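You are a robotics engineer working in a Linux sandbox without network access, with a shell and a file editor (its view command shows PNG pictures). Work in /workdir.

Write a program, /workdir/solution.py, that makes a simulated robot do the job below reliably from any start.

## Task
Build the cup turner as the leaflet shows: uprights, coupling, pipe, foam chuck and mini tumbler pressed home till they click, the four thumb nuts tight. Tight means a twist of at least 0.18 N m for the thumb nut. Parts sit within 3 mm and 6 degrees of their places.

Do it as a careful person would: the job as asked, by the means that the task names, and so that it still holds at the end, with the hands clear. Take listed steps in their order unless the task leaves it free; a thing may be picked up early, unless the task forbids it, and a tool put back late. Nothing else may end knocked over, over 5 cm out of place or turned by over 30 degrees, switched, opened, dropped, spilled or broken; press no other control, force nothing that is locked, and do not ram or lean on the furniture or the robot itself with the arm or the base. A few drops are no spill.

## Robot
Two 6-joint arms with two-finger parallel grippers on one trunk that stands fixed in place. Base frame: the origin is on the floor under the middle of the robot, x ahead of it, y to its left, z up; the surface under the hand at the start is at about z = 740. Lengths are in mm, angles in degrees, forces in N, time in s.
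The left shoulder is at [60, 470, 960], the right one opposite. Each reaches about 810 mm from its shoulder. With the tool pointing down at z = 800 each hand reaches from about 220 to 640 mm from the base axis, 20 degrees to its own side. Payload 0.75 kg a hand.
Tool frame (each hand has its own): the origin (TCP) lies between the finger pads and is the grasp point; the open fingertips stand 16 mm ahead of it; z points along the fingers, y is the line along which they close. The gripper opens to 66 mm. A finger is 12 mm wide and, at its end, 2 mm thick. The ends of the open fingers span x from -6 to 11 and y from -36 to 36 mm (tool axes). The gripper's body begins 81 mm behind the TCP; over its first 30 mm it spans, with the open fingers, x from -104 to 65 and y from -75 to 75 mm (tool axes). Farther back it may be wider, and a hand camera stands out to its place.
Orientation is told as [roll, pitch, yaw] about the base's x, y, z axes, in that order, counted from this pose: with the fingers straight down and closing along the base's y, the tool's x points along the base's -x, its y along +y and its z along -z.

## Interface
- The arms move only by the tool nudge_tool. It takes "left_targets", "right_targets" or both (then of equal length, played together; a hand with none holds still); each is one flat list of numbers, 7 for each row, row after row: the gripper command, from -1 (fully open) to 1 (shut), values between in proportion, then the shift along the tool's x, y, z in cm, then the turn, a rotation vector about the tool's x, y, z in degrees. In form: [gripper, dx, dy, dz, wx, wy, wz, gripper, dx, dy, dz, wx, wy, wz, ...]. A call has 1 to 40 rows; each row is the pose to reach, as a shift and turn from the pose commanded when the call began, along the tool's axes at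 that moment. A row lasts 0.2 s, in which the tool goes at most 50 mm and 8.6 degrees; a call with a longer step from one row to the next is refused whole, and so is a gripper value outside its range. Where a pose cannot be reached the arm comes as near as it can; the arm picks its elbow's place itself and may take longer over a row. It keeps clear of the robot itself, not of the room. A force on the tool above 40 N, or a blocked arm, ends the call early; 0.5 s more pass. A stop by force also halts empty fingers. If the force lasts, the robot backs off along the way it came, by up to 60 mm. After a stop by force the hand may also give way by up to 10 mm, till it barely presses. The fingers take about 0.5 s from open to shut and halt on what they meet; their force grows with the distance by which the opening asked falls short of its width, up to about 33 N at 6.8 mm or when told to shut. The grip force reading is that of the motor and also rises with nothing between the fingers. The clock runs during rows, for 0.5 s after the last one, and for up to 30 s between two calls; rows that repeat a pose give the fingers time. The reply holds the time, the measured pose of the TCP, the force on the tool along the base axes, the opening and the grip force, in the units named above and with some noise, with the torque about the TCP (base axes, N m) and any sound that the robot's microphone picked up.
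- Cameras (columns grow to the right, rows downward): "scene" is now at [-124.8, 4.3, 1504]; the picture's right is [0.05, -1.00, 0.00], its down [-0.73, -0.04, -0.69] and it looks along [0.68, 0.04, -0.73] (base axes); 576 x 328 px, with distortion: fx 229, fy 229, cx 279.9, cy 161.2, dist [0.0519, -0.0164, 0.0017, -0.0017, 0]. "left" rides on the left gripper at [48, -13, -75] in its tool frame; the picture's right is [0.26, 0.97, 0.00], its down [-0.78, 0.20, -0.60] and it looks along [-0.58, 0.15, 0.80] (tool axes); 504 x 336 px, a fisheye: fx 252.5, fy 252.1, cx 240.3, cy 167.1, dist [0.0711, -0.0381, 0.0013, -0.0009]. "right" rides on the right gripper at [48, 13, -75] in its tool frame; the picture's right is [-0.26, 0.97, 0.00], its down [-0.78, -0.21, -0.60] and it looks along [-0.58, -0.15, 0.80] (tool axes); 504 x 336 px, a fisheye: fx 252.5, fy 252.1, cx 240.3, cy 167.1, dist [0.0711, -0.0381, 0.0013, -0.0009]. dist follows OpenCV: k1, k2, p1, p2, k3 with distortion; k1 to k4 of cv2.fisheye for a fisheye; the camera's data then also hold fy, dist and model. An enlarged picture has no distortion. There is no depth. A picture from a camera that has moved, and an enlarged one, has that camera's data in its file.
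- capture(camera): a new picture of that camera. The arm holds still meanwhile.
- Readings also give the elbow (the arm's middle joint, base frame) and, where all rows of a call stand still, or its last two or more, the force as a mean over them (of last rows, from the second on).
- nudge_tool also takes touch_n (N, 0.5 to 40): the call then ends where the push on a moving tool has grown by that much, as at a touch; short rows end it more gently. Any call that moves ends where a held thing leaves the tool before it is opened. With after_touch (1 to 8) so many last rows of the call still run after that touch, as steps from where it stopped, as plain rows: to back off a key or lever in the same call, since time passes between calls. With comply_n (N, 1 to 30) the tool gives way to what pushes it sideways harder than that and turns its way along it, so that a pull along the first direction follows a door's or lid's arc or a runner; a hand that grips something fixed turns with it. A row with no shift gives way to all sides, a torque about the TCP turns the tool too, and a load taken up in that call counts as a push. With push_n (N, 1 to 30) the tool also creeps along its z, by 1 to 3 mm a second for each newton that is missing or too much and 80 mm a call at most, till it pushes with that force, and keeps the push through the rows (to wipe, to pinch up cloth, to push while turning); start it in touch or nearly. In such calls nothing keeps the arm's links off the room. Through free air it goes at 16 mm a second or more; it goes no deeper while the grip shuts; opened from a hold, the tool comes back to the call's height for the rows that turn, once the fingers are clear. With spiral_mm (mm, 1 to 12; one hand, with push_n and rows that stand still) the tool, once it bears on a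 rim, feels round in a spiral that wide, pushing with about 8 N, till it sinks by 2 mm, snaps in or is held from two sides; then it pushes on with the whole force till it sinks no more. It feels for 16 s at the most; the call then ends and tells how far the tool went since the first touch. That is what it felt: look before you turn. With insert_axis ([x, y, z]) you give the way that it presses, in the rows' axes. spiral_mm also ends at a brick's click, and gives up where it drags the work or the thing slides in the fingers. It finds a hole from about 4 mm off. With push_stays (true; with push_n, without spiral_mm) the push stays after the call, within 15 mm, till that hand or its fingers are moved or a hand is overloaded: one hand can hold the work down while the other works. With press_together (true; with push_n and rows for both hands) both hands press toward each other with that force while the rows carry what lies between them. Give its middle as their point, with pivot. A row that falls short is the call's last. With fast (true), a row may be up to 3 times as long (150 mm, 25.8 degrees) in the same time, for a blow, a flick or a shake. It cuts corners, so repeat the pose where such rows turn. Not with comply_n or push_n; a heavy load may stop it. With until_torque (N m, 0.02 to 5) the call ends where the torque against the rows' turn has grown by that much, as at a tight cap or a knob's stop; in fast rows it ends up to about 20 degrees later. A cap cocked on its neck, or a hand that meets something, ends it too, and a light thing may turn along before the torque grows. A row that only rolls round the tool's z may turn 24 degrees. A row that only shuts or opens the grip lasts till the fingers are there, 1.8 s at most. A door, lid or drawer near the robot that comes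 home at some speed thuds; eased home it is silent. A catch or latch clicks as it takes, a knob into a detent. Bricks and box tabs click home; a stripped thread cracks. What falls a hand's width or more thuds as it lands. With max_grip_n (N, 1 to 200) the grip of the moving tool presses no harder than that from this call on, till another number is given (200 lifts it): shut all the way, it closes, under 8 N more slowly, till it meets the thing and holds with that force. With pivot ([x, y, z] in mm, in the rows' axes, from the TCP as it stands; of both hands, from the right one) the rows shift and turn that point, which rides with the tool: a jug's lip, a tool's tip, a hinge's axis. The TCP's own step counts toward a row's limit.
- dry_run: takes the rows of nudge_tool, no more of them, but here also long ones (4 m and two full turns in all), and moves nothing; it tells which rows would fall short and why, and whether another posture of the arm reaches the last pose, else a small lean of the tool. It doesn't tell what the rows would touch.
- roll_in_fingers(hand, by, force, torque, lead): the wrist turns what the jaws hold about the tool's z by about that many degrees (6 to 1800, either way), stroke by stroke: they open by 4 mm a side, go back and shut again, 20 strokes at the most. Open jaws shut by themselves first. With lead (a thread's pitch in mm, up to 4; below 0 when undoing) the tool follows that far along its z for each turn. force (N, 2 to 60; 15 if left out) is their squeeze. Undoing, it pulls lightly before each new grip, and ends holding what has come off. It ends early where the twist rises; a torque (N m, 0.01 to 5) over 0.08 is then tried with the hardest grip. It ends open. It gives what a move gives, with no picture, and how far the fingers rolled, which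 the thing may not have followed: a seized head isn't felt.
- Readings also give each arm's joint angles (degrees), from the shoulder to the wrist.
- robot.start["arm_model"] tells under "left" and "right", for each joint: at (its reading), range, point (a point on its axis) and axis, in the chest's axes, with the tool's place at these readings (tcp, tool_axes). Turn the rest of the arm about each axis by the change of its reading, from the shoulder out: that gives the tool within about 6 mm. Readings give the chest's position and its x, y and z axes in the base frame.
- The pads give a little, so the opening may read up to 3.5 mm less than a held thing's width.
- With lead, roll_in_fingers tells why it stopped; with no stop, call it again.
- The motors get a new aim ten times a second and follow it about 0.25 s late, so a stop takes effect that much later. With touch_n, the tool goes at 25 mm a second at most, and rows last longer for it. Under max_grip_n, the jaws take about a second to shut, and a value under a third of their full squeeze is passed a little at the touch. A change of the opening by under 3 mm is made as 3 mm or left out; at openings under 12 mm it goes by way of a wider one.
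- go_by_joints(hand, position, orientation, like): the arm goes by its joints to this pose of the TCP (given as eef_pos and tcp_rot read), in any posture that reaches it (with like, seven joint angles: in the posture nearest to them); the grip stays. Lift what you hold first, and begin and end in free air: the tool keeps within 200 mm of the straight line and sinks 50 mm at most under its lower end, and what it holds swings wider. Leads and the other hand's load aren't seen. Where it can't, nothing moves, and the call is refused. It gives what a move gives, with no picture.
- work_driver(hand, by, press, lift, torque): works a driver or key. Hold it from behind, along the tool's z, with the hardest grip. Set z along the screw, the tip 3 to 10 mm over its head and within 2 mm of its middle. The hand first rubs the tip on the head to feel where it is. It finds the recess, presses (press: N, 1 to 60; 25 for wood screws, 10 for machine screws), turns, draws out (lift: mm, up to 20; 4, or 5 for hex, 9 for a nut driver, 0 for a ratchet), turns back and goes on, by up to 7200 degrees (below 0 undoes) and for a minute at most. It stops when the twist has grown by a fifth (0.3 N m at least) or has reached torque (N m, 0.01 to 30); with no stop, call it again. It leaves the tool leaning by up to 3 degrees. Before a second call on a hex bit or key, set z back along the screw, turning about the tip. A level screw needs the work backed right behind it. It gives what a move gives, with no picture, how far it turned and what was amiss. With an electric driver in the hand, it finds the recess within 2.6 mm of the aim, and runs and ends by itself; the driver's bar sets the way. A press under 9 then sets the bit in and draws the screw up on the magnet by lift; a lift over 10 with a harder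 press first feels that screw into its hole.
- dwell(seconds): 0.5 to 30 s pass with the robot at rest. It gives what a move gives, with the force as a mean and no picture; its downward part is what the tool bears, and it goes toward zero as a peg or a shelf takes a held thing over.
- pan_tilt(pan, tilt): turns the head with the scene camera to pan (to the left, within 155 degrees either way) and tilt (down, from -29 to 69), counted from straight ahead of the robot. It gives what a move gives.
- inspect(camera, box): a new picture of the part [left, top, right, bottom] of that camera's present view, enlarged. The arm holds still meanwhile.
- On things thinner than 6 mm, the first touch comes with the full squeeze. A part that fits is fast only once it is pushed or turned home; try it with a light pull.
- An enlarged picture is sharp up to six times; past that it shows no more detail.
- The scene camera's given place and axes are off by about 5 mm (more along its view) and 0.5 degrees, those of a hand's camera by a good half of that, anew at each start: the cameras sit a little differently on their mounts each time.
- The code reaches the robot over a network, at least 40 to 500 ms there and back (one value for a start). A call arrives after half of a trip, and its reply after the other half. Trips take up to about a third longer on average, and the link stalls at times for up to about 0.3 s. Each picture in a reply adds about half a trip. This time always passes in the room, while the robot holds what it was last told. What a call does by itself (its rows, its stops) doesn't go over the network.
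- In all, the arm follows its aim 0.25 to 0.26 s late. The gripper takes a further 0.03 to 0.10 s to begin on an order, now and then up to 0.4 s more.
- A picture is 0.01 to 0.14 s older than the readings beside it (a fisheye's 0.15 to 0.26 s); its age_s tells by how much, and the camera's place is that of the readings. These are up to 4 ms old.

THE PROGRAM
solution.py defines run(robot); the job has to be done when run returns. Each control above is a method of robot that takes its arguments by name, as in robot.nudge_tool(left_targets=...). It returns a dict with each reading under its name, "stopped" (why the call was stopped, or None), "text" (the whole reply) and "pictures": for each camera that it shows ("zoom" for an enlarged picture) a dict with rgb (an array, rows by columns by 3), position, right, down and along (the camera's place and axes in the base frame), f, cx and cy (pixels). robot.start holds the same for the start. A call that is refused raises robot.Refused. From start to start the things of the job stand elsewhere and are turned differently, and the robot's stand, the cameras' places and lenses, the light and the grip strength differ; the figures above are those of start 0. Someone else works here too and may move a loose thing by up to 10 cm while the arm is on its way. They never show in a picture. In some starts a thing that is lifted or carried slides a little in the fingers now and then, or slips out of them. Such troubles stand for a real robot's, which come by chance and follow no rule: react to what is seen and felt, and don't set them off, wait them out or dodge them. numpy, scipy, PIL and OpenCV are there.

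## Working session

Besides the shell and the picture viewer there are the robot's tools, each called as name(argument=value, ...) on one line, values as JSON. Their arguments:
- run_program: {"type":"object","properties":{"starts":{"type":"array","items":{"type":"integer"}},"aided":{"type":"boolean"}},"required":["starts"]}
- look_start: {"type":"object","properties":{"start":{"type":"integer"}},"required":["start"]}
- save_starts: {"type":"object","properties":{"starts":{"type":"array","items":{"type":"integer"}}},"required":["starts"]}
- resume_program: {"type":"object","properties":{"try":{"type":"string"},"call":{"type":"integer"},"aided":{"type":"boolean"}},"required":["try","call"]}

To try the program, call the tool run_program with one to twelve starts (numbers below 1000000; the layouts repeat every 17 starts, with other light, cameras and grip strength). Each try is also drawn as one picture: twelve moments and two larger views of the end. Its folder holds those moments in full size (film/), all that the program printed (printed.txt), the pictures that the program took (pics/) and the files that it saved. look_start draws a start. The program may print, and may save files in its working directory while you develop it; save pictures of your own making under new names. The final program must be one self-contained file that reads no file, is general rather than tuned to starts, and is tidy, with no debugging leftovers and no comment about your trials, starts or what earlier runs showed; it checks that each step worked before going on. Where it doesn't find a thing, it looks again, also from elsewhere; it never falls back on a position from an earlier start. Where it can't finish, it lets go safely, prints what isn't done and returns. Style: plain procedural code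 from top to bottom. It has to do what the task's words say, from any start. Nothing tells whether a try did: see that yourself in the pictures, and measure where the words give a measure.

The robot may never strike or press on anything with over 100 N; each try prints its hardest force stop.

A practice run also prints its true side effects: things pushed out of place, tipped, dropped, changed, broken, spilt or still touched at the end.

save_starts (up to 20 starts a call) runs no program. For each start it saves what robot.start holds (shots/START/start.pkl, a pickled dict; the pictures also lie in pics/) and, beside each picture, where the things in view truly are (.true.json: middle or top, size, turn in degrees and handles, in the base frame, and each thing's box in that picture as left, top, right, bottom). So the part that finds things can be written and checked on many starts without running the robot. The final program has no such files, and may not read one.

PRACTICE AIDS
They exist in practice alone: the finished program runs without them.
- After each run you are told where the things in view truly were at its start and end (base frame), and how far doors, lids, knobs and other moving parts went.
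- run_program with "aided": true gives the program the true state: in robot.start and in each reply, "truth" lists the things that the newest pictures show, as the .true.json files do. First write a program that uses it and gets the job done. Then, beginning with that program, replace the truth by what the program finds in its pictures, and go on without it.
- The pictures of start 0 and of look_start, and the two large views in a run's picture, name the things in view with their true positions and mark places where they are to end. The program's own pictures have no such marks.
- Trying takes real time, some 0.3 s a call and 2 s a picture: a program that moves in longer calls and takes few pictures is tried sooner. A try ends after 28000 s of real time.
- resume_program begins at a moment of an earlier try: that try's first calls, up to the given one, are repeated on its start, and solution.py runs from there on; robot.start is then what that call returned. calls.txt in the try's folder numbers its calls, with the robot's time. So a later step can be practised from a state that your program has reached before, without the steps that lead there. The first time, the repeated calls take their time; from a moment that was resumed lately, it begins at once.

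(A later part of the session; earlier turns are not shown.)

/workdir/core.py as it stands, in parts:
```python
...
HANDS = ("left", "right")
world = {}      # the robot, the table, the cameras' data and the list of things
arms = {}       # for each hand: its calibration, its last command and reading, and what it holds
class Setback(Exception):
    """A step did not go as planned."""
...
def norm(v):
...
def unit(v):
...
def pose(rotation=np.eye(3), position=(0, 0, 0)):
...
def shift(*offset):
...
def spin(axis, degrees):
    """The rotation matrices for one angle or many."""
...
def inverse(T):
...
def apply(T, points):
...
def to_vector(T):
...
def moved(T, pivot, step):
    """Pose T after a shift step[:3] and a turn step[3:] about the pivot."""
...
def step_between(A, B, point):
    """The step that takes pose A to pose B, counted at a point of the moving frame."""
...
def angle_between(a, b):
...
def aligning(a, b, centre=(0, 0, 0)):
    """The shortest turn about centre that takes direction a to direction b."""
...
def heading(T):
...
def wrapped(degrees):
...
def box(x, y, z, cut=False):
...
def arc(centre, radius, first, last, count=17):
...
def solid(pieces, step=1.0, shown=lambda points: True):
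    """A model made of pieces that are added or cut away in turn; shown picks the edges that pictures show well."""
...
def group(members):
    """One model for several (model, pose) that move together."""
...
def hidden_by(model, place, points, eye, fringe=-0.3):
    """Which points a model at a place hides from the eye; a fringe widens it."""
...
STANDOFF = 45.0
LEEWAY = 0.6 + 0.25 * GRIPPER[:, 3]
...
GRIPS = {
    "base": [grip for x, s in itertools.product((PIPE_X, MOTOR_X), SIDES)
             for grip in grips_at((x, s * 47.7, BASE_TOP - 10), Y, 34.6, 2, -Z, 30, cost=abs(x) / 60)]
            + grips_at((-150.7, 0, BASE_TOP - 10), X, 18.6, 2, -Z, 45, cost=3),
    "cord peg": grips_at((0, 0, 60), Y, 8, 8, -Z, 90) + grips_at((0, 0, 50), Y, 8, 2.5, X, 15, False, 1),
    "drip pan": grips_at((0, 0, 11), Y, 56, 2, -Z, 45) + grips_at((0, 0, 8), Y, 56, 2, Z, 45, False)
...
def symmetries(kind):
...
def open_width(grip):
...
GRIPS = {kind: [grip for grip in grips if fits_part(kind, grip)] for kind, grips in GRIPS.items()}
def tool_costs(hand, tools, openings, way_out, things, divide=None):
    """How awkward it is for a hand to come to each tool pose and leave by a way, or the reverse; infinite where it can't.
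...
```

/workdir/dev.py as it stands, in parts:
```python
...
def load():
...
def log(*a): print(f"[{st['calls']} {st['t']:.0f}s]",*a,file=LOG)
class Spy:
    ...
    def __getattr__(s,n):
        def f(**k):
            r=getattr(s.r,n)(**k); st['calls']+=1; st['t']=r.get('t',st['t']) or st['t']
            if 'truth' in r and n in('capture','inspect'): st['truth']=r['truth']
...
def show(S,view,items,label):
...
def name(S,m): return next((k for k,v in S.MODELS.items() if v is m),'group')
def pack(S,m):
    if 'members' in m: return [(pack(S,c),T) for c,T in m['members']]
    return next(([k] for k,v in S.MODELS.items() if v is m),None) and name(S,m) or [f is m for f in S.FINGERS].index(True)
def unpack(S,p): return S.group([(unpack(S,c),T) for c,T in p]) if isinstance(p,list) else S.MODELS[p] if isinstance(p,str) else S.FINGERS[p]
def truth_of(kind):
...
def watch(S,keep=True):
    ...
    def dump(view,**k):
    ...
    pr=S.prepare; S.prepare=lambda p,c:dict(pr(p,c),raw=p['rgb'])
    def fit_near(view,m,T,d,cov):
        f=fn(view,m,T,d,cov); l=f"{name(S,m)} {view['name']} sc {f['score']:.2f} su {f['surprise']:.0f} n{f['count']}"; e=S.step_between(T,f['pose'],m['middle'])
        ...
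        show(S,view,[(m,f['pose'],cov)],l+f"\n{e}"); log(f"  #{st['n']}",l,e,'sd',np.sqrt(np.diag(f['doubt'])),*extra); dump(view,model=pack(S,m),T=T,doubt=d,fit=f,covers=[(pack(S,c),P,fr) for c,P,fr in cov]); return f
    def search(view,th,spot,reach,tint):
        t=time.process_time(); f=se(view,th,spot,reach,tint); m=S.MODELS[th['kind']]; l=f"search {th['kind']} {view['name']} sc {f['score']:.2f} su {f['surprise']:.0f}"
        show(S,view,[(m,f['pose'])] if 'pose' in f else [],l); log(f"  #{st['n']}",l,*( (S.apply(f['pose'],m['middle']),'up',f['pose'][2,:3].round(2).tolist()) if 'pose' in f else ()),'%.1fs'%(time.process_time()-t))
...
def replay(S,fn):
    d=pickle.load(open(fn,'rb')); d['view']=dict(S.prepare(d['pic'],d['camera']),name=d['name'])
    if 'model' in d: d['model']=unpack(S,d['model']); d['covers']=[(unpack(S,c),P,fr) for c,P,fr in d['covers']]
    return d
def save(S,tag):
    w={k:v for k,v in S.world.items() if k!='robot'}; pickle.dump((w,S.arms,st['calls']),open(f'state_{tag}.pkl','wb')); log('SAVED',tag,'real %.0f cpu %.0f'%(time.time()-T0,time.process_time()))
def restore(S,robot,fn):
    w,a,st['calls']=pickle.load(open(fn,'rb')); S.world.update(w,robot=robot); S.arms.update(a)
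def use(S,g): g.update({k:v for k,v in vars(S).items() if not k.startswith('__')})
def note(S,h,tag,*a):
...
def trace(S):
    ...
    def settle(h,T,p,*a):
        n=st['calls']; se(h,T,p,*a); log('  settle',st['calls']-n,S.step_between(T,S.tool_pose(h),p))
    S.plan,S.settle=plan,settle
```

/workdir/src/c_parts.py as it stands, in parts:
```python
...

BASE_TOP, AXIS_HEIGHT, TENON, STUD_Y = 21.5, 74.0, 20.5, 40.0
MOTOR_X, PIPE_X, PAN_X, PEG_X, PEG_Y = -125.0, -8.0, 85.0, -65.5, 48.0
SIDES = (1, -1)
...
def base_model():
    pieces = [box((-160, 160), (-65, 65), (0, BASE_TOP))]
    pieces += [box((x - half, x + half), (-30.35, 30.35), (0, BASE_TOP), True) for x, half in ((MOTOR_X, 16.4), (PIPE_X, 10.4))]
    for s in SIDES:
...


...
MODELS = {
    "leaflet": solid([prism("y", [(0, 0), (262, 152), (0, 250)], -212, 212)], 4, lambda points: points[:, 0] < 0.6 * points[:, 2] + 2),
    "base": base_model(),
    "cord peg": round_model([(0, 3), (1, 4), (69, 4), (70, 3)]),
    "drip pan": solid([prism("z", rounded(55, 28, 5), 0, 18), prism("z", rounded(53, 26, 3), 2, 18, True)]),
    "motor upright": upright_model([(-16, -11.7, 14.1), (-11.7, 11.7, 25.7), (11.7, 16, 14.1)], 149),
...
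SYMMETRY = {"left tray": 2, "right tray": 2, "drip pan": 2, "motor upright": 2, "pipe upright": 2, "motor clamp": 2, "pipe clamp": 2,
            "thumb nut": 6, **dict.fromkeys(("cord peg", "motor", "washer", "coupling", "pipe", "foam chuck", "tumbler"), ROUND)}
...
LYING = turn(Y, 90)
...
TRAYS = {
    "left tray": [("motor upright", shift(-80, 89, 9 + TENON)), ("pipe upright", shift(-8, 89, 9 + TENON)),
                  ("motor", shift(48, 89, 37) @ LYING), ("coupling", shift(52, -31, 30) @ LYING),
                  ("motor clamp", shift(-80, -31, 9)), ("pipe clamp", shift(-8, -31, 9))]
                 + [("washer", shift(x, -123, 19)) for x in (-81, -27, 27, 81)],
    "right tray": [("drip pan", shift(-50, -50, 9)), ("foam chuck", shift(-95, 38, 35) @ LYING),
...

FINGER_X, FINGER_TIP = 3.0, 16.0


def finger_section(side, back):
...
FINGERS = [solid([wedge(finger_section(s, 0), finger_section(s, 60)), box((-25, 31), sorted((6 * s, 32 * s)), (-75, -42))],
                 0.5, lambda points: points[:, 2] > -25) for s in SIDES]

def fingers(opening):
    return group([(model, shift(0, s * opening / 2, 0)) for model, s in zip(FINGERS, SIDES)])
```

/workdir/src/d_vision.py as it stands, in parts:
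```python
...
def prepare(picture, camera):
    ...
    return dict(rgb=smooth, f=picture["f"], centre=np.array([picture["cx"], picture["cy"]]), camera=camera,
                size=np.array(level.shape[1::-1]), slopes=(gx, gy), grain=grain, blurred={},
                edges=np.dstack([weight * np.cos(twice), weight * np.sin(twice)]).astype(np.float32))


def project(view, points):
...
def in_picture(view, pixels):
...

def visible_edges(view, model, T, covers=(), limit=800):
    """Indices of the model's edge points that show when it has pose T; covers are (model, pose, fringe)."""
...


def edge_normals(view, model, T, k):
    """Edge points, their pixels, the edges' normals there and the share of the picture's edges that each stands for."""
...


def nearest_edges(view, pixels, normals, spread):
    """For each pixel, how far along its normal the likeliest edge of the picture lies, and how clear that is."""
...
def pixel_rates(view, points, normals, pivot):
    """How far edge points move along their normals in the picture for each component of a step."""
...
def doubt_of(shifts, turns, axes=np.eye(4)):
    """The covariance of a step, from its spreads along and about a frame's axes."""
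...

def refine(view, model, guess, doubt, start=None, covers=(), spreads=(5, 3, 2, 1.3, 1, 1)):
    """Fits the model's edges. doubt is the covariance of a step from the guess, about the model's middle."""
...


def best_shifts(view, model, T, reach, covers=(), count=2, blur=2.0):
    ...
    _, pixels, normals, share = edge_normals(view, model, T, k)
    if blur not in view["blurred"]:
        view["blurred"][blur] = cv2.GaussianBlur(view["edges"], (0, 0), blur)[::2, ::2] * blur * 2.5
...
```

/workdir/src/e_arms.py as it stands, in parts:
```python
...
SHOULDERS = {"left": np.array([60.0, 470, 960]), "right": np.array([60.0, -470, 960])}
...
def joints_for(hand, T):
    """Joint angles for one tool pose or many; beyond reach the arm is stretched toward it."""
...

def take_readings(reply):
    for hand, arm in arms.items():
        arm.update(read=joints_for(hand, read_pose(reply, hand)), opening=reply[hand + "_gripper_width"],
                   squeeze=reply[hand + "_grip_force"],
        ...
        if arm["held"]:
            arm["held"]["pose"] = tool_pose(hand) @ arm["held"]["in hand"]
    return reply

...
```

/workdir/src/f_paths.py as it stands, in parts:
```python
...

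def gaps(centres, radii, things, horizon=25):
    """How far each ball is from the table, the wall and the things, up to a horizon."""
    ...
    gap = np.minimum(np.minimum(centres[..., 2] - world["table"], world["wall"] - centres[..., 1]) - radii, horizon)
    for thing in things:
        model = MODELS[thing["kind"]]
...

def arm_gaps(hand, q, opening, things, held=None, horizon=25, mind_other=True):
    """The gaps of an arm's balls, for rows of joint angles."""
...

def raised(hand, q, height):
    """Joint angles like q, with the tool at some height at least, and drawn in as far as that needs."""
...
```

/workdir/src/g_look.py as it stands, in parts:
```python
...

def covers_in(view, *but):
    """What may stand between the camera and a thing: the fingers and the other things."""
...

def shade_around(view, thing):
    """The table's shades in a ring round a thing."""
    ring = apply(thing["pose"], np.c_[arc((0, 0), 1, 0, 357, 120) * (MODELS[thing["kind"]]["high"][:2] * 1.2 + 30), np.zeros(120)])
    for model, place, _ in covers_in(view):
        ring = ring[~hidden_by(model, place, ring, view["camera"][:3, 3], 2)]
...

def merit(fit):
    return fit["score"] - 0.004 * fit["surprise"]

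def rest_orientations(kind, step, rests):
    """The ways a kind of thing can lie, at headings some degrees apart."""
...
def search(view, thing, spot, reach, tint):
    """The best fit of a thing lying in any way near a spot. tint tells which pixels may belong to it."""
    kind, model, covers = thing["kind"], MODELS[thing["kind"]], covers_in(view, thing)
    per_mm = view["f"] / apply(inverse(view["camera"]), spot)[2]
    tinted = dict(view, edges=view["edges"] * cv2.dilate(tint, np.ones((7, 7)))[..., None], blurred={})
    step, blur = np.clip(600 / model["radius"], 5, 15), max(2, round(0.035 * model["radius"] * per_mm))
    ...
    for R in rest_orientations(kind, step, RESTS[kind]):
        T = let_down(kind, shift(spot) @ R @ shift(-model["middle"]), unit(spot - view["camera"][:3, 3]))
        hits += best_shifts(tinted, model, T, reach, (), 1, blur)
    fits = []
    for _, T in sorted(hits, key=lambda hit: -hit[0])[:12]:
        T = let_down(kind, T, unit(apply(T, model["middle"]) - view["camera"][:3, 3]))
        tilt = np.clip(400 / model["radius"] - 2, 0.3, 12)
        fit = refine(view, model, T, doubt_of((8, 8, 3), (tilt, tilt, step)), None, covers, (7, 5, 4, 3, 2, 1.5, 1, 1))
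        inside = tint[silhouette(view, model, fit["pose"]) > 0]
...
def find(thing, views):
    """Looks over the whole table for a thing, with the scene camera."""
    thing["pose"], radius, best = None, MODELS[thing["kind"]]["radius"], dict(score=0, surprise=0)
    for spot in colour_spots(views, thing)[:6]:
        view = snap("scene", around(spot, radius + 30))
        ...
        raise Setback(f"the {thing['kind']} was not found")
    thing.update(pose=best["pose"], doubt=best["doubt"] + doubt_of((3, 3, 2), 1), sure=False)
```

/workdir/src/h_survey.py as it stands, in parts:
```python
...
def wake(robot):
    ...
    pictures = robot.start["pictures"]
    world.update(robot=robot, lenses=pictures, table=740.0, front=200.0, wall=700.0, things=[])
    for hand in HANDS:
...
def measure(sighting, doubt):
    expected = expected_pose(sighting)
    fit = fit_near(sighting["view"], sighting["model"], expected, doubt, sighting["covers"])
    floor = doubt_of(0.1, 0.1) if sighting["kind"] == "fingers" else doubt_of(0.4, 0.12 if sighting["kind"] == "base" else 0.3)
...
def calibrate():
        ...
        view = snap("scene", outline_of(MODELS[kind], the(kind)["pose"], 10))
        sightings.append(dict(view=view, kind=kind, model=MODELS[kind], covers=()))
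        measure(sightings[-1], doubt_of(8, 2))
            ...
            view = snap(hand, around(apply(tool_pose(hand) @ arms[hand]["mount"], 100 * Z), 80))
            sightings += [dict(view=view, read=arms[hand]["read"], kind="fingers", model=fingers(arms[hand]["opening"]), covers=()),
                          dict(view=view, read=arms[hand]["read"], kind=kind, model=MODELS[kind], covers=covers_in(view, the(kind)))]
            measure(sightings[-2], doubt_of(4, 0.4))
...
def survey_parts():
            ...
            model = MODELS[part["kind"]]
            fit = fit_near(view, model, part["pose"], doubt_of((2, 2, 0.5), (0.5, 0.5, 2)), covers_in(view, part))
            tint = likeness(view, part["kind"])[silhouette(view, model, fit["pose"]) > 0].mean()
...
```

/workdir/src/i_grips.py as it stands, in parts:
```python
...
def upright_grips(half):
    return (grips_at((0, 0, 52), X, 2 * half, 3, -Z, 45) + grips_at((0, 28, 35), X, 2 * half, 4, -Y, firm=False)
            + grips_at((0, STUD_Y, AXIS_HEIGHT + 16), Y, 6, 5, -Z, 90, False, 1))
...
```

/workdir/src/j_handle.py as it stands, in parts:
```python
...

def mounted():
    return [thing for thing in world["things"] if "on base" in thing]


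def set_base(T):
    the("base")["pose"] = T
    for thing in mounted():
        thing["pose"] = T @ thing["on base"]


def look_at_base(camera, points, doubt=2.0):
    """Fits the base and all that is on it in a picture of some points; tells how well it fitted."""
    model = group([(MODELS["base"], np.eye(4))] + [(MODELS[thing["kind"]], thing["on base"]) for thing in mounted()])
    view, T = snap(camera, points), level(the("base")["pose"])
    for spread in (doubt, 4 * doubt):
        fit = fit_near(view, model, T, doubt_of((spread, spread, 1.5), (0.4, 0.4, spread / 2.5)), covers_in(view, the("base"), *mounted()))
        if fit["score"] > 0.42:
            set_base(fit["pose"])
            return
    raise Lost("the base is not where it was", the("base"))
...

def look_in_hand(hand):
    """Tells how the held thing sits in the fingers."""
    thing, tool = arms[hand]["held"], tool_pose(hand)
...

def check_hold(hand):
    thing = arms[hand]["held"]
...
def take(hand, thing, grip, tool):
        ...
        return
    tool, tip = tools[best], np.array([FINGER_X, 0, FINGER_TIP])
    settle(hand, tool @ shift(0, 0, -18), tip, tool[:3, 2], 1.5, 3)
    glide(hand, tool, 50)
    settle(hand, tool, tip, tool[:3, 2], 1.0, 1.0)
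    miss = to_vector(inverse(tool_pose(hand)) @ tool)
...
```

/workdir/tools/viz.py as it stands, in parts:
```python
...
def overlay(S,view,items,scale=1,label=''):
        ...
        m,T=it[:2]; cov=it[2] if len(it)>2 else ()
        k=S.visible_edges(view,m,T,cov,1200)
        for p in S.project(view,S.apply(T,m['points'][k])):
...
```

```bash
cd /workdir; python3 - <<'EOF'
import re
def sub(fn,a,b,n=1):
    s=open(fn).read(); assert a in s,(fn,a); open(fn,'w').write(s.replace(a,b) if n==0 else s.replace(a,b,n))
sub('src/c_parts.py','21.5, 74.0, 20.5, 40.0','22.0, 79.7, 16.0, 40.0')
sub('src/c_parts.py','(-30.35, 30.35), (0, BASE_TOP), True)','(-30.35, 30.35), (BASE_TOP - TENON, BASE_TOP), True)')
sub('src/i_grips.py','grips_at((0, 0, 52), X','grips_at((0, 0, 57), X')
sub('src/i_grips.py','grips_at((0, 28, 35), X','grips_at((0, 28, 39), X')
sub('src/e_arms.py','''def take_readings(reply):
''','''def take_readings(reply):
    world["clicks"] += any(line.startswith("heard") and ("snap" in line or "click" in line) for line in reply["text"].splitlines())
''')
sub('src/h_survey.py','wall=700.0, things=[])','wall=700.0, things=[], clicks=0)')
sub('dev.py','''            r=getattr(s.r,n)(**k); st['calls']+=1;''','''            t=time.time(); r=getattr(s.r,n)(**k); st['real_'+n]=st.get('real_'+n,0)+time.time()-t; st['n_'+n]=st.get('n_'+n,0)+1; st['calls']+=1;''')
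sub('dev.py',"time.process_time()))\ndef restore","time.process_time()),{k:round(v) for k,v in st.items() if k[:5]=='real_' or k[:2]=='n_'})\ndef restore")
EOF
cat runs/014_start0/solution.py | head -60; python3 - <<'EOF'
import pickle,numpy as np
np.set_printoptions(suppress=True,precision=1,linewidth=150)
for f in ('012_start0/state_survey','012_start7/state_survey','012_start13/state_survey'):
    w,a,n=pickle.load(open(f'/workdir/runs/{f}.pkl','rb'))
    print(w['front'],w['table'],w['wall'],[(t['kind'],t['pose'][:3,3],round(np.degrees(np.arctan2(t['pose'][1,0],t['pose'][0,0])))) for t in w['things'][:4]])
EOF
```

```text
import sys; sys.path.insert(0,'/workdir')
import dev,pickle; from dev import log,np
def run(robot):
    S=dev.load(); dev.watch(S); robot=dev.Spy(robot); dev.restore(S,robot,'/workdir/runs/012_start0/state_survey.pkl')
    globals().update({k:v for k,v in vars(S).items() if not k.startswith('__')})
    gl=S.glide
    def glide(h,T,sp=100):
        gl(h,T,sp); log('    miss',step_between(T,tool_pose(h),np.zeros(3)),(joints(h)-joints_for(h,T)).round(2).tolist())
    S.glide=glide
    h='left'; A=arms[h]; base=the('base'); M=MODELS['base']; rec=[]
    def note(tag):
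        r=dev.st['last']; rec.append(dict(tag=tag,aim=A['aim'].copy(),read=A['read'].copy(),off=A['offsets'],r={k:v for k,v in r.items() if k!='pictures'}))
        log(tag,'tcp',tool_pose(h)[:3,3],'dq',(A['read']-A['aim']).round(2).tolist(),'F',A['force'],'M',np.round(r[h+'_wrist_torque'],2).tolist(),'w',A['opening'],'g',r[h+'_grip_force'])
    def scene_base():
        v=snap('scene',outline_of(M,base['pose'],30)); f=S.fit_near(v,M,base['pose'],doubt_of((12,12,1),(.5,.5,6)),covers_in(v,base)); base['pose']=f['pose']; log('base',f['pose'][:3,3],heading(f['pose']))
    G=shift(PIPE_X,-47.7,24.5)@pose(DOWN)@shift(-3,0,0)
    G=min([G,G@shift(3,0,0)@turn(Z,180)@shift(-3,0,0)],key=lambda G:-joint_room(joints_for(h,base['pose']@G)))
    set_opening(h,52); travel(h,base['pose']@G@shift(0,0,-50)); 
    v=snap(h,around(apply(base['pose'],[PIPE_X,0,20]),100)); f=S.fit_near(v,M,base['pose'],doubt_of(3,1),covers_in(v,base))
    if f['score']<.4:
        park(h); find(base,table_views()); travel(h,base['pose']@G@shift(0,0,-50))
        v=snap(h,around(apply(base['pose'],[PIPE_X,0,20]),100)); f=S.fit_near(v,M,base['pose'],doubt_of(5,1.5),covers_in(v,base))
    base['pose']=f['pose']
    settle(h,base['pose']@G@shift(0,0,-20)); note('above'); settle(h,base['pose']@G); note('down')
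    for w in (36,33,30,27,0): set_opening(h,w); note(f'shut{w}')
    H=inverse(tool_pose(h))@base['pose']; P0=base['pose'].copy()
    def check():
        T=tool_pose(h)@H; v=snap(h,around(apply(T,[PIPE_X,0,20]),100)); f=S.fit_near(v,M,T,doubt_of(5,3),covers_in(v,base)); base['pose']=f['pose']; log('base',f['pose'][:3,3],heading(f['pose']))
    check()
    goal=shift(330,90,world['table'])@turn(Z,-90)
    for k in (1,2,3):
        T=shift(P0[:3,3]+(goal[:3,3]-P0[:3,3])*k/3)@turn(Z,heading(P0))
        glide(h,T@inverse(H),60); note(f'drag{k}')
    check()
    for a in (-100,-85,-70,-90):
        glide(h,shift(goal[:3,3])@turn(Z,a)@inverse(H),60); note(f'turn{a}'); check()
    glide(h,shift(0,0,15)@goal@inverse(H),40); note('lift'); check()
    glide(h,goal@inverse(H),40); note('lower')
    set_opening(h,52); glide(h,shift(0,0,50)@tool_pose(h)); set_opening(h,0); note('empty shut')
    v=snap(h,around(apply(base['pose'],[PIPE_X,0,20]),100)); f=S.fit_near(v,M,base['pose'],doubt_of(4,2),covers_in(v,base)); base['pose']=f['pose']
    # stiffness: press on the base
    T=base['pose']@shift(-65,0,21.5+16+3)@pose(G[:3,:3]); travel(h,shift(0,0,20)@T); settle(h,T); note('touch0')
    C=arm_poses(h,A['aim'])[0]
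    for dz in (3,6,9,12,15,18,21,24,28):
        try: send({h:[joints_for(h,shift(0,0,-dz)@C)]*3}); note(f'press{dz}')
        except Setback as e: log(e); break
        if A['force'][2]>22: break
    C2=arm_poses(h,A['aim'])[0]
    for dy in (10,20,30,45,60,30,0):
        try: send({h:[joints_for(h,shift(0,dy,0)@C2)]*3}); note(f'side{dy}')
        except Setback as e: log(e); break
    send({h:[joints_for(h,shift(0,0,40)@C)]*3}); note('up'); set_opening(h,66)
    park(h); scene_base()
    pickle.dump(rec,open('rec.pkl','wb')); dev.save(S,'moved')
248.0 739.206960639548 755.827843243 [('base', array([483.1,  73.3, 739.2]), -114), ('leaflet', array([661.9, 168.7, 741.9]), -5), ('left tray', array([430.7, 419.3, 739.2]), -89), ('right tray', array([ 453. , -264.8,  739.2]), -95)]
350.0 739.9590816782865 651.9405100340115 [('base', array([522.7,  -8.6, 740. ]), 62), ('leaflet', array([1085.7,  -43. ,  739.1]), 174), ('left tray', array([544.4, 304.7, 740. ]), -90), ('right tray', array([ 537.8, -354.8,  740. ]), -90)]
402.0 739.9234731679745 809.3211890659552 [('base', array([590.1, 187.4, 739.9]), 148), ('leaflet', array([822.5, 233.5, 739.1]), 9), ('left tray', array([593.8, 462.1, 739.9]), -90), ('right tray', array([ 596.8, -208.6,  739.9]), -89)]
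```

```bash
cd /workdir; cat > /tmp/ed.py <<'EOF'
def sub(fn,a,b):
    fn='/workdir/'+fn; s=open(fn).read(); assert s.count(a)==1,(fn,a,s.count(a)); open(fn,'w').write(s.replace(a,b))
def cut(fn,a,b,new):
    """replace from marker a up to (not including) marker b (None = end)"""
    fn='/workdir/'+fn; s=open(fn).read(); i=s.index(a); j=len(s) if b is None else s.index(b,i+1); open(fn,'w').write(s[:i]+new+s[j:])
EOF
python3 - <<'EOF'
import sys; sys.path.insert(0,'/tmp')
from ed import *
# ---- multi-view refine; covers live in the view
cut('src/d_vision.py','def visible_edges','def edge_normals','''def visible_edges(view, model, T, limit=800):
    """Indices of the model's edge points that show when it has pose T; the view's covers are (model, pose, fringe)."""
    eye = view["camera"][:3, 3]
    way = apply(inverse(T), eye) - model["points"]
    outline = (way * model["left"]).sum(1) * (way * model["right"]).sum(1) < 0
    k = np.flatnonzero(model["sharp"] | outline)
    k = k[in_picture(view, project(view, apply(T, model["points"][k])))]
    k = k[np.linspace(0, len(k) - 1, min(len(k), limit)).astype(int)]
    for cover, place, fringe in [*view["covers"], (model, T, -0.3)]:
        k = k[~hidden_by(cover, place, apply(T, model["points"][k]), eye, fringe)]
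    return k


''')
sub('src/d_vision.py','grain=grain, blurred={},','grain=grain, blurred={}, covers=(),')
cut('src/d_vision.py','def refine','    if blur not in view','''def edge_evidence(view, model, T, k, spread):
    """For the edge points k: their rates, their gaps to the picture's edges, how clear those are, and their shares."""
    points, pixels, normals, share = edge_normals(view, model, T, k)
    return pixel_rates(view, points, normals, apply(T, model["middle"])), *nearest_edges(view, pixels, normals, spread), share


def refine(views, model, guess, doubt, start=None, spreads=(5, 3, 2, 1.3, 1, 1)):
    """Fits the model's edges in one view or more. doubt is the covariance of a step from the guess, about the model's middle."""
    T = guess if start is None else start
    prior = np.linalg.inv(doubt)
    for n, spread in enumerate(spreads):
        if n % 3 == 0:
            shown = [(view, k) for view in views for k in [visible_edges(view, model, T)] if len(k) >= 12]
        if not shown:
            return dict(pose=guess, score=0.0, doubt=doubt, surprise=0.0)
        rates, gap, clarity, share = (np.concatenate(column) for column in zip(*[edge_evidence(view, model, T, k, spread) for view, k in shown]))
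        so_far, step = step_between(guess, T, model["middle"]), np.zeros(6)
        for _ in range(3):
            weight = 60 * share * clarity / (1 + ((gap - rates @ step) / (0.6 * spread)) ** 2) ** 2 / (0.6 * spread) ** 2
            evidence = rates.T @ (rates * weight[:, None])
            step = np.linalg.solve(evidence + prior, rates.T @ (weight * gap) - prior @ so_far)
        T = moved(T, apply(T, model["middle"]), step)
    agreement = clarity * np.exp(-0.5 * ((gap - rates @ step) / 0.9) ** 2)
    return dict(pose=T, score=float(share @ agreement) / len(shown), doubt=np.linalg.inv(evidence + prior),
                surprise=float((so_far + step) @ prior @ (so_far + step)))


def best_shifts(view, model, T, reach, count=2, blur=2.0):
    """Scores and poses near T, shifted across the line of sight by up to reach mm, at which the edges agree best."""
    k = visible_edges(view, model, T, 220)
    if len(k) < 12:
        return []
    _, pixels, normals, share = edge_normals(view, model, T, k)
''')
sub('src/c_parts.py','''

def fingers(opening):''','''PALM = solid([box((-22, 22), (-75, 75), (-97, -72)), box((-112, 15), (-28, 28), (-135, -85)), box((38, 58), (-23, 23), (-90, -70)),
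              box((-38, 38), (-38, 38), (-230, -97))], 8)


def fingers(opening):''')
cut('src/g_look.py','def covers_in','def shade_around','''def aimed_at(view, *targets):
    """The view with what may stand between the camera and its targets: the grippers and the other things."""
    covers = []
    for hand in HANDS:
        if hand == view["name"] or in_view(view, PALM, tool_pose(hand)) or in_view(view, FINGERS[0], tool_pose(hand)):
            covers += [(fingers(arms[hand]["opening"]), tool_pose(hand), 0.8)] + [(PALM, tool_pose(hand), 3)] * (hand != view["name"])
    for thing in world["things"]:
        if thing["pose"] is not None and not any(thing is target for target in targets) and in_view(view, MODELS[thing["kind"]], thing["pose"]):
            covers.append((MODELS[thing["kind"]], thing["pose"], -0.9))
    return dict(view, covers=covers)


def in_view(view, model, T):
    pixels = project(view, apply(T, model["corners"]))
    return np.all(pixels.max(0) > 0) and np.all(pixels.min(0) < view["size"])


''')
sub('src/g_look.py','for model, place, _ in covers_in(view):','for model, place, _ in aimed_at(view)["covers"]:')
cut('src/g_look.py','def fit_near','def merit','''def fit_near(views, model, T, doubt):
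    """The best fit of a model that is within its doubt of pose T."""
    reach, middle, starts = 2.5 * np.sqrt(np.linalg.eigvalsh(doubt[:3, :3])[-1]), apply(T, model["middle"]), [T]
    for view in views:
        steps = np.random.default_rng(0).multivariate_normal(np.zeros(6), doubt, 12)
        sight = middle - view["camera"][:3, 3]
        steps[:, :3] = np.outer(steps[:, :3] @ unit(sight), unit(sight))
        change = (np.radians(norm(steps[:, 3:])) + norm(steps[:, :3]) / norm(sight)).mean() * model["radius"] * view["f"] / norm(sight)
        tries = [T, *moved(T, middle, np.stack([steps, -steps])[:, :int(change / 1.5)].reshape(-1, 6))] if change > 3 else [T]
        hits = [hit for guess in tries for hit in best_shifts(view, model, guess, reach, blur=2.5)]
        starts += [start for _, start in sorted(hits, key=lambda hit: -hit[0])[:4 // len(views)]]
    best = max((refine(views, model, T, doubt, start) for start in starts), key=merit)
    return max(best, refine(views, model, T, doubt, best["pose"], (6, 5, 4, 3, 2, 1.3, 1, 1)), key=merit)


''')
sub('src/g_look.py','''    kind, model, covers = thing["kind"], MODELS[thing["kind"]], covers_in(view, thing)
''','''    kind, model, view = thing["kind"], model_of(thing), aimed_at(view, thing)
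''')
sub('src/g_look.py','[..., None], blurred={})','[..., None], blurred={}, covers=())')
sub('src/g_look.py','shift(spot) @ R @ shift(-model["middle"])','shift(spot) @ R @ shift(-MODELS[kind]["middle"])')
sub('src/g_look.py','best_shifts(tinted, model, T, reach, (), 1, blur)','best_shifts(tinted, model, T, reach, 1, blur)')
sub('src/g_look.py','T = let_down(kind, T, unit(apply(T, model["middle"]) - view','T = let_down(kind, T, unit(apply(T, MODELS[kind]["middle"]) - view')
sub('src/g_look.py','refine(view, model, T, doubt_of((8, 8, 3), (tilt, tilt, step)), None, covers, (7','refine([view], model, T, doubt_of((8, 8, 3), (tilt, tilt, step)), None, (7')
sub('src/g_look.py','''def rest_orientations''','''def mounted():
    return [thing for thing in world["things"] if "on base" in thing]


def model_of(thing):
    """A thing's model; that of the base takes in all that is on it."""
    if thing["kind"] != "base":
        return MODELS[thing["kind"]]
    return group([(MODELS["base"], np.eye(4))] + [(MODELS[part["kind"]], part["on base"]) for part in mounted()])


def put(thing, T):
    """Notes where a thing is, or with None that this is not known."""
    thing["pose"] = T
    for part in mounted() if thing["kind"] == "base" else []:
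        part["pose"] = None if T is None else T @ part["on base"]


def rest_orientations''')
sub('src/g_look.py','''    thing["pose"], radius, best = None, MODELS[thing["kind"]]["radius"], dict(score=0, surprise=0)
''','''    put(thing, None)
    radius, best = MODELS[thing["kind"]]["radius"], dict(score=0, surprise=0)
''')
sub('src/g_look.py','''    thing.update(pose=best["pose"], doubt=best''','''    put(thing, best["pose"])
    thing.update(doubt=best''')
sub('src/h_survey.py','fit_near(sighting["view"], sighting["model"], expected, doubt, sighting["covers"])','fit_near([sighting["view"]], sighting["model"], expected, doubt)')
sub('src/h_survey.py','kind=kind, model=MODELS[kind], covers=()))','kind=kind, model=MODELS[kind]))')
sub('src/h_survey.py','model=fingers(arms[hand]["opening"]), covers=()),','model=fingers(arms[hand]["opening"])),')
sub('src/h_survey.py','dict(view=view, read=arms[hand]["read"], kind=kind, model=MODELS[kind], covers=covers_in(view, the(kind)))]','dict(view=aimed_at(view, the(kind)), read=arms[hand]["read"], kind=kind, model=MODELS[kind])]')
sub('src/h_survey.py','fit_near(view, model, part["pose"], doubt_of((2, 2, 0.5), (0.5, 0.5, 2)), covers_in(view, part))','fit_near([aimed_at(view, part)], model, part["pose"], doubt_of((2, 2, 0.5), (0.5, 0.5, 2)))')
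# ---- other arm's posture can be given
cut('src/f_paths.py','def arm_gaps','def raised','''def arm_gaps(hand, q, opening, things, held=None, horizon=25, beside=None):
    """The gaps of an arm's balls, for rows of joint angles. beside is the other arm's posture, if not its present one."""
    centres, radii = arm_balls(hand, q, opening, held)
    gap = gaps(centres, radii, things, horizon)
    posture = joints(other(hand)) if beside is None else beside
    (others,), their_radii = arm_balls(other(hand), posture[None], arms[other(hand)]["opening"])
    for centre, radius in zip(others[their_radii > 6], their_radii[their_radii > 6]):
        if norm(centres[:, 0] - centre).min() < 620:
            gap = np.minimum(gap, norm(centres - centre) - radii - radius)
    return gap


''')
cut('src/j_handle.py','def mounted','def check_hold','''def fit_base(view, doubt=2.0):
    """The pose of the base, with all that is on it, as a view shows it."""
    base = the("base")
    for spread in (doubt, 4 * doubt):
        fit = fit_near([aimed_at(view, base, *mounted())], model_of(base), level(base["pose"]), doubt_of((spread, spread, 1.5), (0.4, 0.4, spread / 2.5)))
        if fit["score"] > 0.42:
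            return fit["pose"]
    raise Lost("the base is not where it was", base)


def look_at(hand, thing):
    """Tells from the hand's camera how a loose thing lies."""
    model, middle = MODELS[thing["kind"]], middle_of(thing)
    if thing["kind"] == "base":
        put(thing, fit_base(snap(hand, around(apply(tool_pose(hand), (STANDOFF + 25) * Z), 100)), 3))
        return
    view = snap(hand, outline_of(model, thing["pose"], 12))
    fit = fit_near([aimed_at(view, thing)], model, thing["pose"], thing["doubt"] + doubt_of((2.5, 2.5, 1.5), 1))
    if "stopover" not in thing and (fit["score"] < 0.45 or not thing["sure"]):
        fit = max(fit, search(view, thing, middle, 15, unexplained(view, thing)), key=merit)
    if fit["score"] < 0.33:
        raise Lost(f"the {thing['kind']} is not where it was", thing)
    thing.update(pose=fit["pose"], doubt=fit["doubt"], sure=True)


def fit_held(hand, views):
    """Tells how the held thing sits in the fingers. It is taken to have slid only if that explains the views much better."""
    thing, tool = arms[hand]["held"], tool_pose(hand)
    pinch = np.cross(middle_of(thing) - apply(tool, [FINGER_X, 0, FINGER_TIP - 4]), tool[:3, 1])
    swing = np.r_[-np.radians(pinch), tool[:3, 1]]
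    best = dict(score=0.2)
    for slip, gain in ((1, 0), (4, 0.1)):
        if best["score"] < 0.6:
            doubt = doubt_of((1.2 * slip, 0.3, 1.2 * slip), (0.8, 0.3, 0.8), tool) + np.outer(swing, swing) * (2 * slip) ** 2
            fit = fit_near([aimed_at(view, thing) for view in views], MODELS[thing["kind"]], thing["pose"], doubt)
            best = fit if fit["score"] > best["score"] + gain else best
    if "pose" in best:
        thing.update({"pose": best["pose"], "in hand": inverse(tool) @ best["pose"]})


''')
sub('src/j_handle.py','    look_in_hand(hand)\n','    fit_held(hand, [snap(hand, outline_of(MODELS[thing["kind"]], thing["pose"], 6))])\n')
sub('src/e_arms.py','''            arm["held"]["pose"] = tool_pose(hand) @ arm["held"]["in hand"]''','''            put(arm["held"], tool_pose(hand) @ arm["held"]["in hand"])''')
EOF
cat > src/k_base.py <<'EOF'


# ---------------------------------------------------------------- sliding the base to where both hands reach it

BASE_RIM = np.array([(x, y, 5.0) for x in np.linspace(-160, 160, 23) for y in np.linspace(-65, 65, 9) if abs(x) == 160 or abs(y) == 65])


def on_table(x, y, angle):
    x, y, angle = np.broadcast_arrays(x, y, angle)
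    return pose(spin(Z, angle), np.stack([x, y, np.full(x.shape, world["table"])], -1))


def crowding(places):
    """How much the base would be in the way of other things at each of some places; parts matter less than the rest."""
    things = standing_things(the("base"), *mounted())
    fixed = [thing for thing in things if thing["kind"] in ("leaflet", *TRAYS)]
    rim = apply(places, BASE_RIM)
    rim[..., 2] = world["table"] + 6
    return sum(weight * (12 - np.min([gaps(rim, 0, [thing], 12, False).min(-1) for thing in some], 0)) for weight, some in ((4, fixed), (1, things)))


def station():
    """The best place for the base: across the robot, its motor end on the left."""
    x, y = np.array(list(itertools.product(world["front"] + np.arange(66, 200, 8), np.arange(-200, 300, 6)))).T
    places = on_table(x, y, -90)

    def beyond(hand, point, reach):
        return np.maximum(norm((apply(places, point) - SHOULDERS[hand])[:, :2]) - reach, 0)

    stud = (PIPE_X, STUD_Y, 0)
    costs = (3 * np.minimum(beyond("left", stud, 520), beyond("right", stud, 520)) + beyond("left", (PEG_X, PEG_Y, 0), 500)
             + beyond("right", (PAN_X, 0, 0), 500) + 3 * crowding(places))
    return places[costs.argmin()]


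def base_route(goal):
    """Places that lead the base to its goal: it slides, turns where there is room, and slides again."""
    start = the("base")["pose"]
    angle = wrapped(heading(goal) - heading(start))
    ends = np.array([[*start[:2, 3], heading(start)], [*goal[:2, 3], heading(start)]])
    routes = []
    for by in (angle, angle - 360 * np.sign(angle)):
        last = ends[1] + [0, 0, by]
        routes.append([ends[0], last])
        for x, y in itertools.product(goal[0, 3] + np.arange(0, 151, 50), goal[1, 3] + np.arange(-90, 91, 30)):
            routes.append([ends[0], [x, y, ends[0, 2]], [x, y, last[2]], last])
    paths = [np.vstack([np.linspace(a, b, int(norm(np.subtract(b, a) * [1, 1, 2]) / 12) + 2) for a, b in itertools.pairwise(route)]) for route in routes]
    costs = [len(path) + crowding(on_table(*path.T)).sum() for path in paths]
    return on_table(*paths[np.argmin(costs)].T)


def base_grips():
    """Grips on the walls of the base's mortises and on the uprights that stand in it."""
    return GRIPS["base"] + [dict(grip, tool=part["on base"] @ grip["tool"]) for part in mounted() if "upright" in part["kind"]
                            for grip in GRIPS[part["kind"]] if grip["firm"]]


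def reachable_count(hand, tools):
    """How many of the tool poses, from the first on, an arm can pass through in one go."""
    q = joints_for(hand, tools)
    fine = (joint_room(q) > 2) & np.r_[True, np.abs(np.diff(q, axis=0)).max(1) < 25]
    fine &= arm_gaps(hand, q, 40, standing_things(the("base"), *mounted()), None, 6).min(1) > 3
    return np.argmin(np.r_[fine, False])


def move_base():
    base = the("base")
    for _ in range(8):
        goal = station()
        miss = step_between(base["pose"], goal, np.zeros(3))
        if norm(miss[:2]) < 12 and abs(miss[5]) < 6:
            return
        route, grips, options = base_route(goal), base_grips(), []
        tools = np.array([grip["tool"] for grip in grips])
        for hand in HANDS:
            costs = tool_costs(hand, base["pose"] @ tools, np.array([open_width(grip) for grip in grips]), np.zeros(3), standing_things(base))
            options += [(cost + grip["cost"] - 30 * reachable_count(hand, route @ grip["tool"]) / len(route), hand, grip)
                        for cost, grip in zip(costs, grips) if np.isfinite(cost)]
        if not options:
            raise Setback("no hand reaches the base")
        _, hand, grip = min(options, key=lambda option: option[0])
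        make_room(hand)
        take(hand, base, grip, base["pose"] @ grip["tool"])
        if arms[hand]["held"]:
            tools = shift(1.0 * Z) @ route @ inverse(base["in hand"])
            follow(hand, np.vstack([joints(hand), joints_for(hand, tools[1:reachable_count(hand, tools)])]), 110, False)
            relax(hand)
            let_go(hand)
            look_at(hand, base)
    raise Setback("the base could not be brought within reach")
EOF
cat > src/l_fit.py <<'EOF'


# ---------------------------------------------------------------- fitting parts

AXIS_Z = BASE_TOP + AXIS_HEIGHT
TIP = np.array([FINGER_X, 0, FINGER_TIP])
HOLDING_DOWN = 20.0


def seat_pose(seat):
    return the("base")["pose"] @ seat["place"]


def seat_way(seat):
    return the("base")["pose"][:3, :3] @ seat["way"]


def seated(thing, seat):
    """Of the poses in which a thing sits in its seat, the one nearest to its own."""
    options = seat_pose(seat) @ symmetries(thing["kind"])
    best = options[norm(to_vector(options @ inverse(thing["pose"]))[:, 3:]).argmin()]
    if SYMMETRY.get(thing["kind"], 1) > 2:
        return pose(aligning(thing["pose"][:3, 2], best[:3, 2])[:3, :3] @ thing["pose"][:3, :3], best[:3, 3])
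    return best


def look_at_seat(hand, seat):
    """Tells how the held thing stands to its seat. For long things the scene camera helps."""
    thing = arms[hand]["held"]
    model = MODELS[thing["kind"]]
    points = np.r_[outline_of(model, thing["pose"], 5), around(seat_pose(seat)[:3, 3] - seat["depth"] * seat_way(seat), 50)]
    views = [snap(hand, points)]
    put(the("base"), fit_base(views[0]))
    if model["radius"] > 50:
        view = snap("scene", np.r_[points, outline_of(MODELS["base"], the("base")["pose"], 0)])
        views.append(dict(view, camera=the("base")["pose"] @ inverse(fit_base(view)) @ view["camera"]))
    fit_held(hand, views)


def line_up(hand, seat):
    """Brings the held thing to the mouth of its seat; gives the tool's pose at the seat and the tool's point that leads."""
    thing, side = arms[hand]["held"], seat["side"]
    for _ in range(4):
        check_hold(hand)
        look_at_seat(hand, seat)
        way, goal = seat_way(seat), seated(thing, seat) @ inverse(thing["in hand"])
        mouth, lead = shift(-(seat["depth"] + 2.5) * way) @ goal, apply(inverse(goal), seat_pose(seat)[:3, 3])
        miss = step_between(tool_pose(hand), mouth, lead)
        if norm(np.cross(miss[:3], way)) < seat["play"] and abs(miss[:3] @ way) < 2 and norm(miss[3:]) < 1.5:
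            break
        if norm(miss[:3]) > 8:
            settle(hand, shift(7 * side) @ mouth, lead, side, 1.5, 2.5)
        settle(hand, mouth, lead, way, 0.7 * seat["play"])
    return goal, lead


def circle(hand, centre, way, radius):
    """Feels round a pose, across a way."""
    across = aligning(Z, way)[:3, :3]
    offsets = np.c_[arc((0, 0), radius, 0, 396, 12), np.zeros(12)] @ across.T
    send({hand: aims_for(hand, joints_for(hand, shift(np.r_[offsets, [[0, 0, 0]]]) @ centre))[0]})


def work_in(hand, seat, goal, lead):
    """Goes along the seat's way in short steps, and feels round where that is held up. Gives the distance left."""
    way, stalls = seat_way(seat), 0
    left = step_between(tool_pose(hand), goal, lead)[:3] @ way
    while left > seat["short"]:
        stride = 5 if left > seat["depth"] - 5 else 10
        glide(hand, shift(-max(left - stride, seat["short"] - 3) * way) @ goal, 30, False)
        before, left = left, step_between(tool_pose(hand), goal, lead)[:3] @ way
        if before - left < 1 and left > seat["short"]:
            stalls += 1
            if stalls > 3 or (seat["click"] and left < seat["depth"] / 2):
                break
            circle(hand, shift((3.5 - left) * way) @ goal, way, 1 + stalls)
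    return left


def press_home(hand, seat, lead, helper):
    """Pushes harder and harder till the part clicks. A helping hand pushes back."""
    way = seat_way(seat)
    for force in (8, 13, 18, 22, 26, 30, 33, 33):
        if world["clicks"]:
            break
        aims = {hand: [push_aim(hand, lead, force * way)] * 2}
        if helper:
            aims[helper] = [push_aim(helper, TIP, -0.7 * force * way - HOLDING_DOWN * Z)] * 2
        send(aims)


def hold_down(hand, beside):
    """Presses shut fingers on the base or the motor clamp, clear of the other arm in some postures."""
    spots = apply(the("base")["pose"], [(MOTOR_X, 0, AXIS_Z + 36)] + [(x, y, BASE_TOP) for x in (-151, 152) for y in (-52, 52)])
    tools = (shift(spots)[:, None] @ leaning_tools((0, 15, 30)) @ shift(-TIP)).reshape(-1, 4, 4)
    q = joints_for(hand, shift(6 * Z) @ tools)
    tools, q = tools[joint_room(q) > 4], q[joint_room(q) > 4]
    room = np.min([(arm_gaps(hand, q, 0, standing_things(), None, 25, posture) / np.r_[LEEWAY, [15] * 7]).min(1, initial=2) for posture in beside], 0)
    if not len(tools) or room.max() < 0.9:
        raise Setback("no hand is free to hold the base")
    tool = tools[np.argmin(angle_between(tools[:, :3, 2], -Z) / 30 + np.abs(q - joints(hand)).max(1) / 200 + 3 / np.maximum(room, 1e-3))]
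    arms[hand]["grip"] = 0.95
    travel(hand, shift(20 * Z) @ tool)
    glide(hand, shift(-2 * Z) @ tool, 30, False)
    for force in (8, HOLDING_DOWN):
        send({hand: [push_aim(hand, TIP, -force * Z)] * 2})


def ease_off():
    send({hand: [resting_aim(hand, joints(hand))] * 2 for hand in HANDS})


def check_seat(hand, thing, seat):
    """Looks whether a thing that was let go sits in its seat."""
    model, place = MODELS[thing["kind"]], seated(thing, seat)
    view = snap(hand, outline_of(model, place, 40))
    thing["pose"] = place
    put(the("base"), fit_base(view))
    place = seated(thing, seat)
    fit = fit_near([aimed_at(view, thing)], model, place, doubt_of(2, (2, 2, 20 if thing["kind"] == "thumb nut" else 2)))
    thing.update(pose=fit["pose"], doubt=doubt_of(2, 2))
    miss = step_between(seated(thing, seat), fit["pose"], model["middle"])
    return fit["score"] > 0.3 and norm(miss[:3]) < 2.6 and norm(miss[3:]) < 5


def fit_part(thing, seat):
    way_out = -(seat["depth"] + 2.5) * seat_way(seat) + 14 * seat["side"]
    hand, tool = bring(thing, {"pose": seat_pose(seat), "way out": way_out, "hands": HANDS})
    travel(hand, shift(way_out) @ tool)
    helper = other(hand) if seat["way"] is not DOWNWARD else None
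    if helper:
        hold_down(helper, joints_for(hand, np.array([tool, shift(way_out) @ tool])))
    goal, lead = line_up(hand, seat)
    world["clicks"] = 0
    left = work_in(hand, seat, goal, lead)
    if left > seat["depth"] - 3:
        glide(hand, shift(way_out) @ goal, 40)
        raise Setback(f"the {thing['kind']} did not go in")
    if seat["click"]:
        press_home(hand, seat, lead, helper)
    ease_off()
    let_go(hand)
    sits = check_seat(hand, thing, seat)
    if helper:
        glide(helper, shift(30 * Z) @ tool_pose(helper))
    if not (world["clicks"] if seat["click"] else sits):
        raise Setback(f"the {thing['kind']} is not home")
    thing["on base"] = inverse(the("base")["pose"]) @ (seated(thing, seat) if seat["click"] else thing["pose"])
    put(the("base"), the("base")["pose"])
EOF
cat > src/m_run.py <<'EOF'


# ---------------------------------------------------------------- the job

DOWNWARD, ENDWISE = -Z, -X


def new_seat(kind, place, depth, way=DOWNWARD, click=False, play=0.7, short=0.8):
    """Where a part goes on the base. It goes in along a way for some depth, with some play, and is let go a little short."""
    return dict(kind=kind, place=place, depth=depth, way=way, click=click, play=play, short=short, side=Z)


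def clamped(x, clamp, height, stud):
    """The seats of a clamp, its washers and its nuts."""
    return ([new_seat(clamp, shift(x, 0, AXIS_Z), stud)]
            + [new_seat("washer", shift(x, s * STUD_Y, AXIS_Z + height), stud - height, short=4) for s in SIDES]
            + [new_seat("thumb nut", shift(x, s * STUD_Y, AXIS_Z + height + 3), stud - height - 3) for s in SIDES])


SEATS = [
    *[new_seat("cord peg", shift(PEG_X, s * PEG_Y, 4), BASE_TOP - 4) for s in SIDES],
    new_seat("drip pan", shift(PAN_X, 0, BASE_TOP), 4, play=1),
    new_seat("motor upright", shift(MOTOR_X, 0, BASE_TOP), TENON, click=True),
    new_seat("pipe upright", shift(PIPE_X, 0, BASE_TOP), TENON, click=True),
    new_seat("motor", shift(MOTOR_X - 11, 0, AXIS_Z) @ LYING, 25),
    *clamped(MOTOR_X, "motor clamp", 36, 53),
    new_seat("coupling", shift(-107, 0, AXIS_Z) @ LYING, 13, ENDWISE, True),
    new_seat("pipe", shift(-87, 0, AXIS_Z) @ LYING, 12, ENDWISE, True),
    *clamped(PIPE_X, "pipe clamp", 22, 39),
    new_seat("foam chuck", shift(63, 0, AXIS_Z) @ LYING, 36, ENDWISE, True, 1),
    new_seat("tumbler", shift(31, 0, AXIS_Z) @ LYING, 76, ENDWISE, True, 1),
]


def spare(kind):
    return next(thing for thing in world["things"] if thing["kind"] == kind and "on base" not in thing)
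EOF
python3 - <<'EOF'
import sys; sys.path.insert(0,'/tmp')
from ed import *
cut('src/f_paths.py','def gaps','    for thing in things:','''def gaps(centres, radii, things, horizon=25, room=True):
    """How far each ball is from the things and, with room, from the table and the wall, up to a horizon."""
    radii = np.broadcast_to(radii, centres.shape[:-1])
    gap = np.minimum(np.minimum(centres[..., 2] - world["table"], world["wall"] - centres[..., 1]) - radii + 1e3 * (not room), horizon)
''')
sub('src/k_base.py','''    rim[..., 2] = world["table"] + 6
    return sum(weight * (12 - np.min([gaps(rim, 0, [thing], 12, False).min(-1) for thing in some], 0)) for weight, some in ((4, fixed), (1, things)))''','''    return sum(weight * (12 - gaps(rim, 0, some, 12, False).min(-1)) for weight, some in ((4, fixed), (1, things)))''')
sub('src/j_handle.py','''    tool, tip = tools[best], np.array([FINGER_X, 0, FINGER_TIP])
    settle(hand, tool @ shift(0, 0, -18), tip, tool[:3, 2], 1.5, 3)
    glide(hand, tool, 50)
    settle(hand, tool, tip,''','''    tool = tools[best]
    settle(hand, tool @ shift(0, 0, -18), TIP, tool[:3, 2], 1.5, 3)
    glide(hand, tool, 50)
    settle(hand, tool, TIP,''')
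sub('src/l_fit.py','TIP = np.array([FINGER_X, 0, FINGER_TIP])\n','')
sub('src/c_parts.py','FINGER_X, FINGER_TIP = 3.0, 16.0\n','FINGER_X, FINGER_TIP = 3.0, 16.0\nTIP = np.array([FINGER_X, 0, FINGER_TIP])\n')
# dev
cut('dev.py','    def fit_near(view,m,T,d,cov):','    def search(','''    def fit_near(views,m,T,d):
        t0=time.process_time(); f=fn(views,m,T,d); e=S.step_between(T,f['pose'],m['middle']); nm=name(S,m)
        if nm=='group': nm='base+' if m['members'][0][0] is S.MODELS['base'] else 'fingers'
        tr=truth_of(nm); mid=S.apply(f['pose'],m['middle'])
        extra=('TRUE',min(tr,key=lambda t:S.norm(mid-t[0])),mid) if tr and 'members' not in m else ()
        for view in views:
            l=f"{nm} {view['name']} sc {f['score']:.2f} su {f['surprise']:.0f}"
            show(S,view,[(m,f['pose'])],l+f"\\n{e}"); dump(view,model=pack(S,m),T=T,doubt=d,fit=f,covers=[(pack(S,c),P,fr) for c,P,fr in view['covers']])
        log(f"  #{st['n']}",nm,'+'.join(v['name'] for v in views),f"sc {f['score']:.2f} su {f['surprise']:.0f}",e,*extra,'%.1fs'%(time.process_time()-t0)); return f
''')
sub('dev.py',"m=S.MODELS[th['kind']]; l=f\"search","m=S.model_of(th); l=f\"search")
sub('dev.py',"    if 'members' in m: return [(pack","    if m is S.PALM: return 'PALM'\n    if 'members' in m: return [(pack")
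sub('dev.py',"def unpack(S,p): return S.group","def unpack(S,p): return S.PALM if p=='PALM' else S.group")
sub('dev.py',"d['covers']=[(unpack","d['view']['covers']=[(unpack")
sub('dev.py',"S.world.update(w,robot=robot); S.arms.update(a)","S.world.update(w,robot=robot,clicks=0); S.arms.update(a)")
sub('tools/viz.py',"k=S.visible_edges(view,m,T,cov,1200)","k=S.visible_edges(view,m,T,1200)")
sub('dev.py',"    S.plan,S.settle=plan,settle","""    S.plan,S.settle=plan,settle
    def wrap(n,after):
        f=getattr(S,n)
        def g(*a,**k):
            r=f(*a,**k); after(r,*a); return r
        setattr(S,n,g)
    wrap('set_opening',lambda r,h,w:w==0 and note(S,h,'  shut'))
    wrap('work_in',lambda r,h,*a:note(S,h,'  work_in left %.1f'%r))
    wrap('circle',lambda r,h,*a:note(S,h,'  circle'))
    wrap('press_home',lambda r,h,seat,lead,hp:[note(S,x,'  pressed',S.step_between(S.seat_pose(seat),S.arms[h]['held']['pose'],np.zeros(3))[:3]) for x in (h,hp) if x])
    wrap('hold_down',lambda r,h,*a:note(S,h,'  hold_down'))
    wrap('check_seat',lambda r,h,th,seat:log('  check_seat',r,S.to_vector(S.inverse(S.seated(th,seat))@th['pose'])))
    wrap('station',lambda r:log('station',r[:3,3],'base',S.the('base')['pose'][:3,3],round(S.heading(S.the('base')['pose']))))""")
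EOF
./build.sh; time python3 -c "import core"
```

```text
real	0m1.390s
user	0m1.306s
sys	0m0.130s
```

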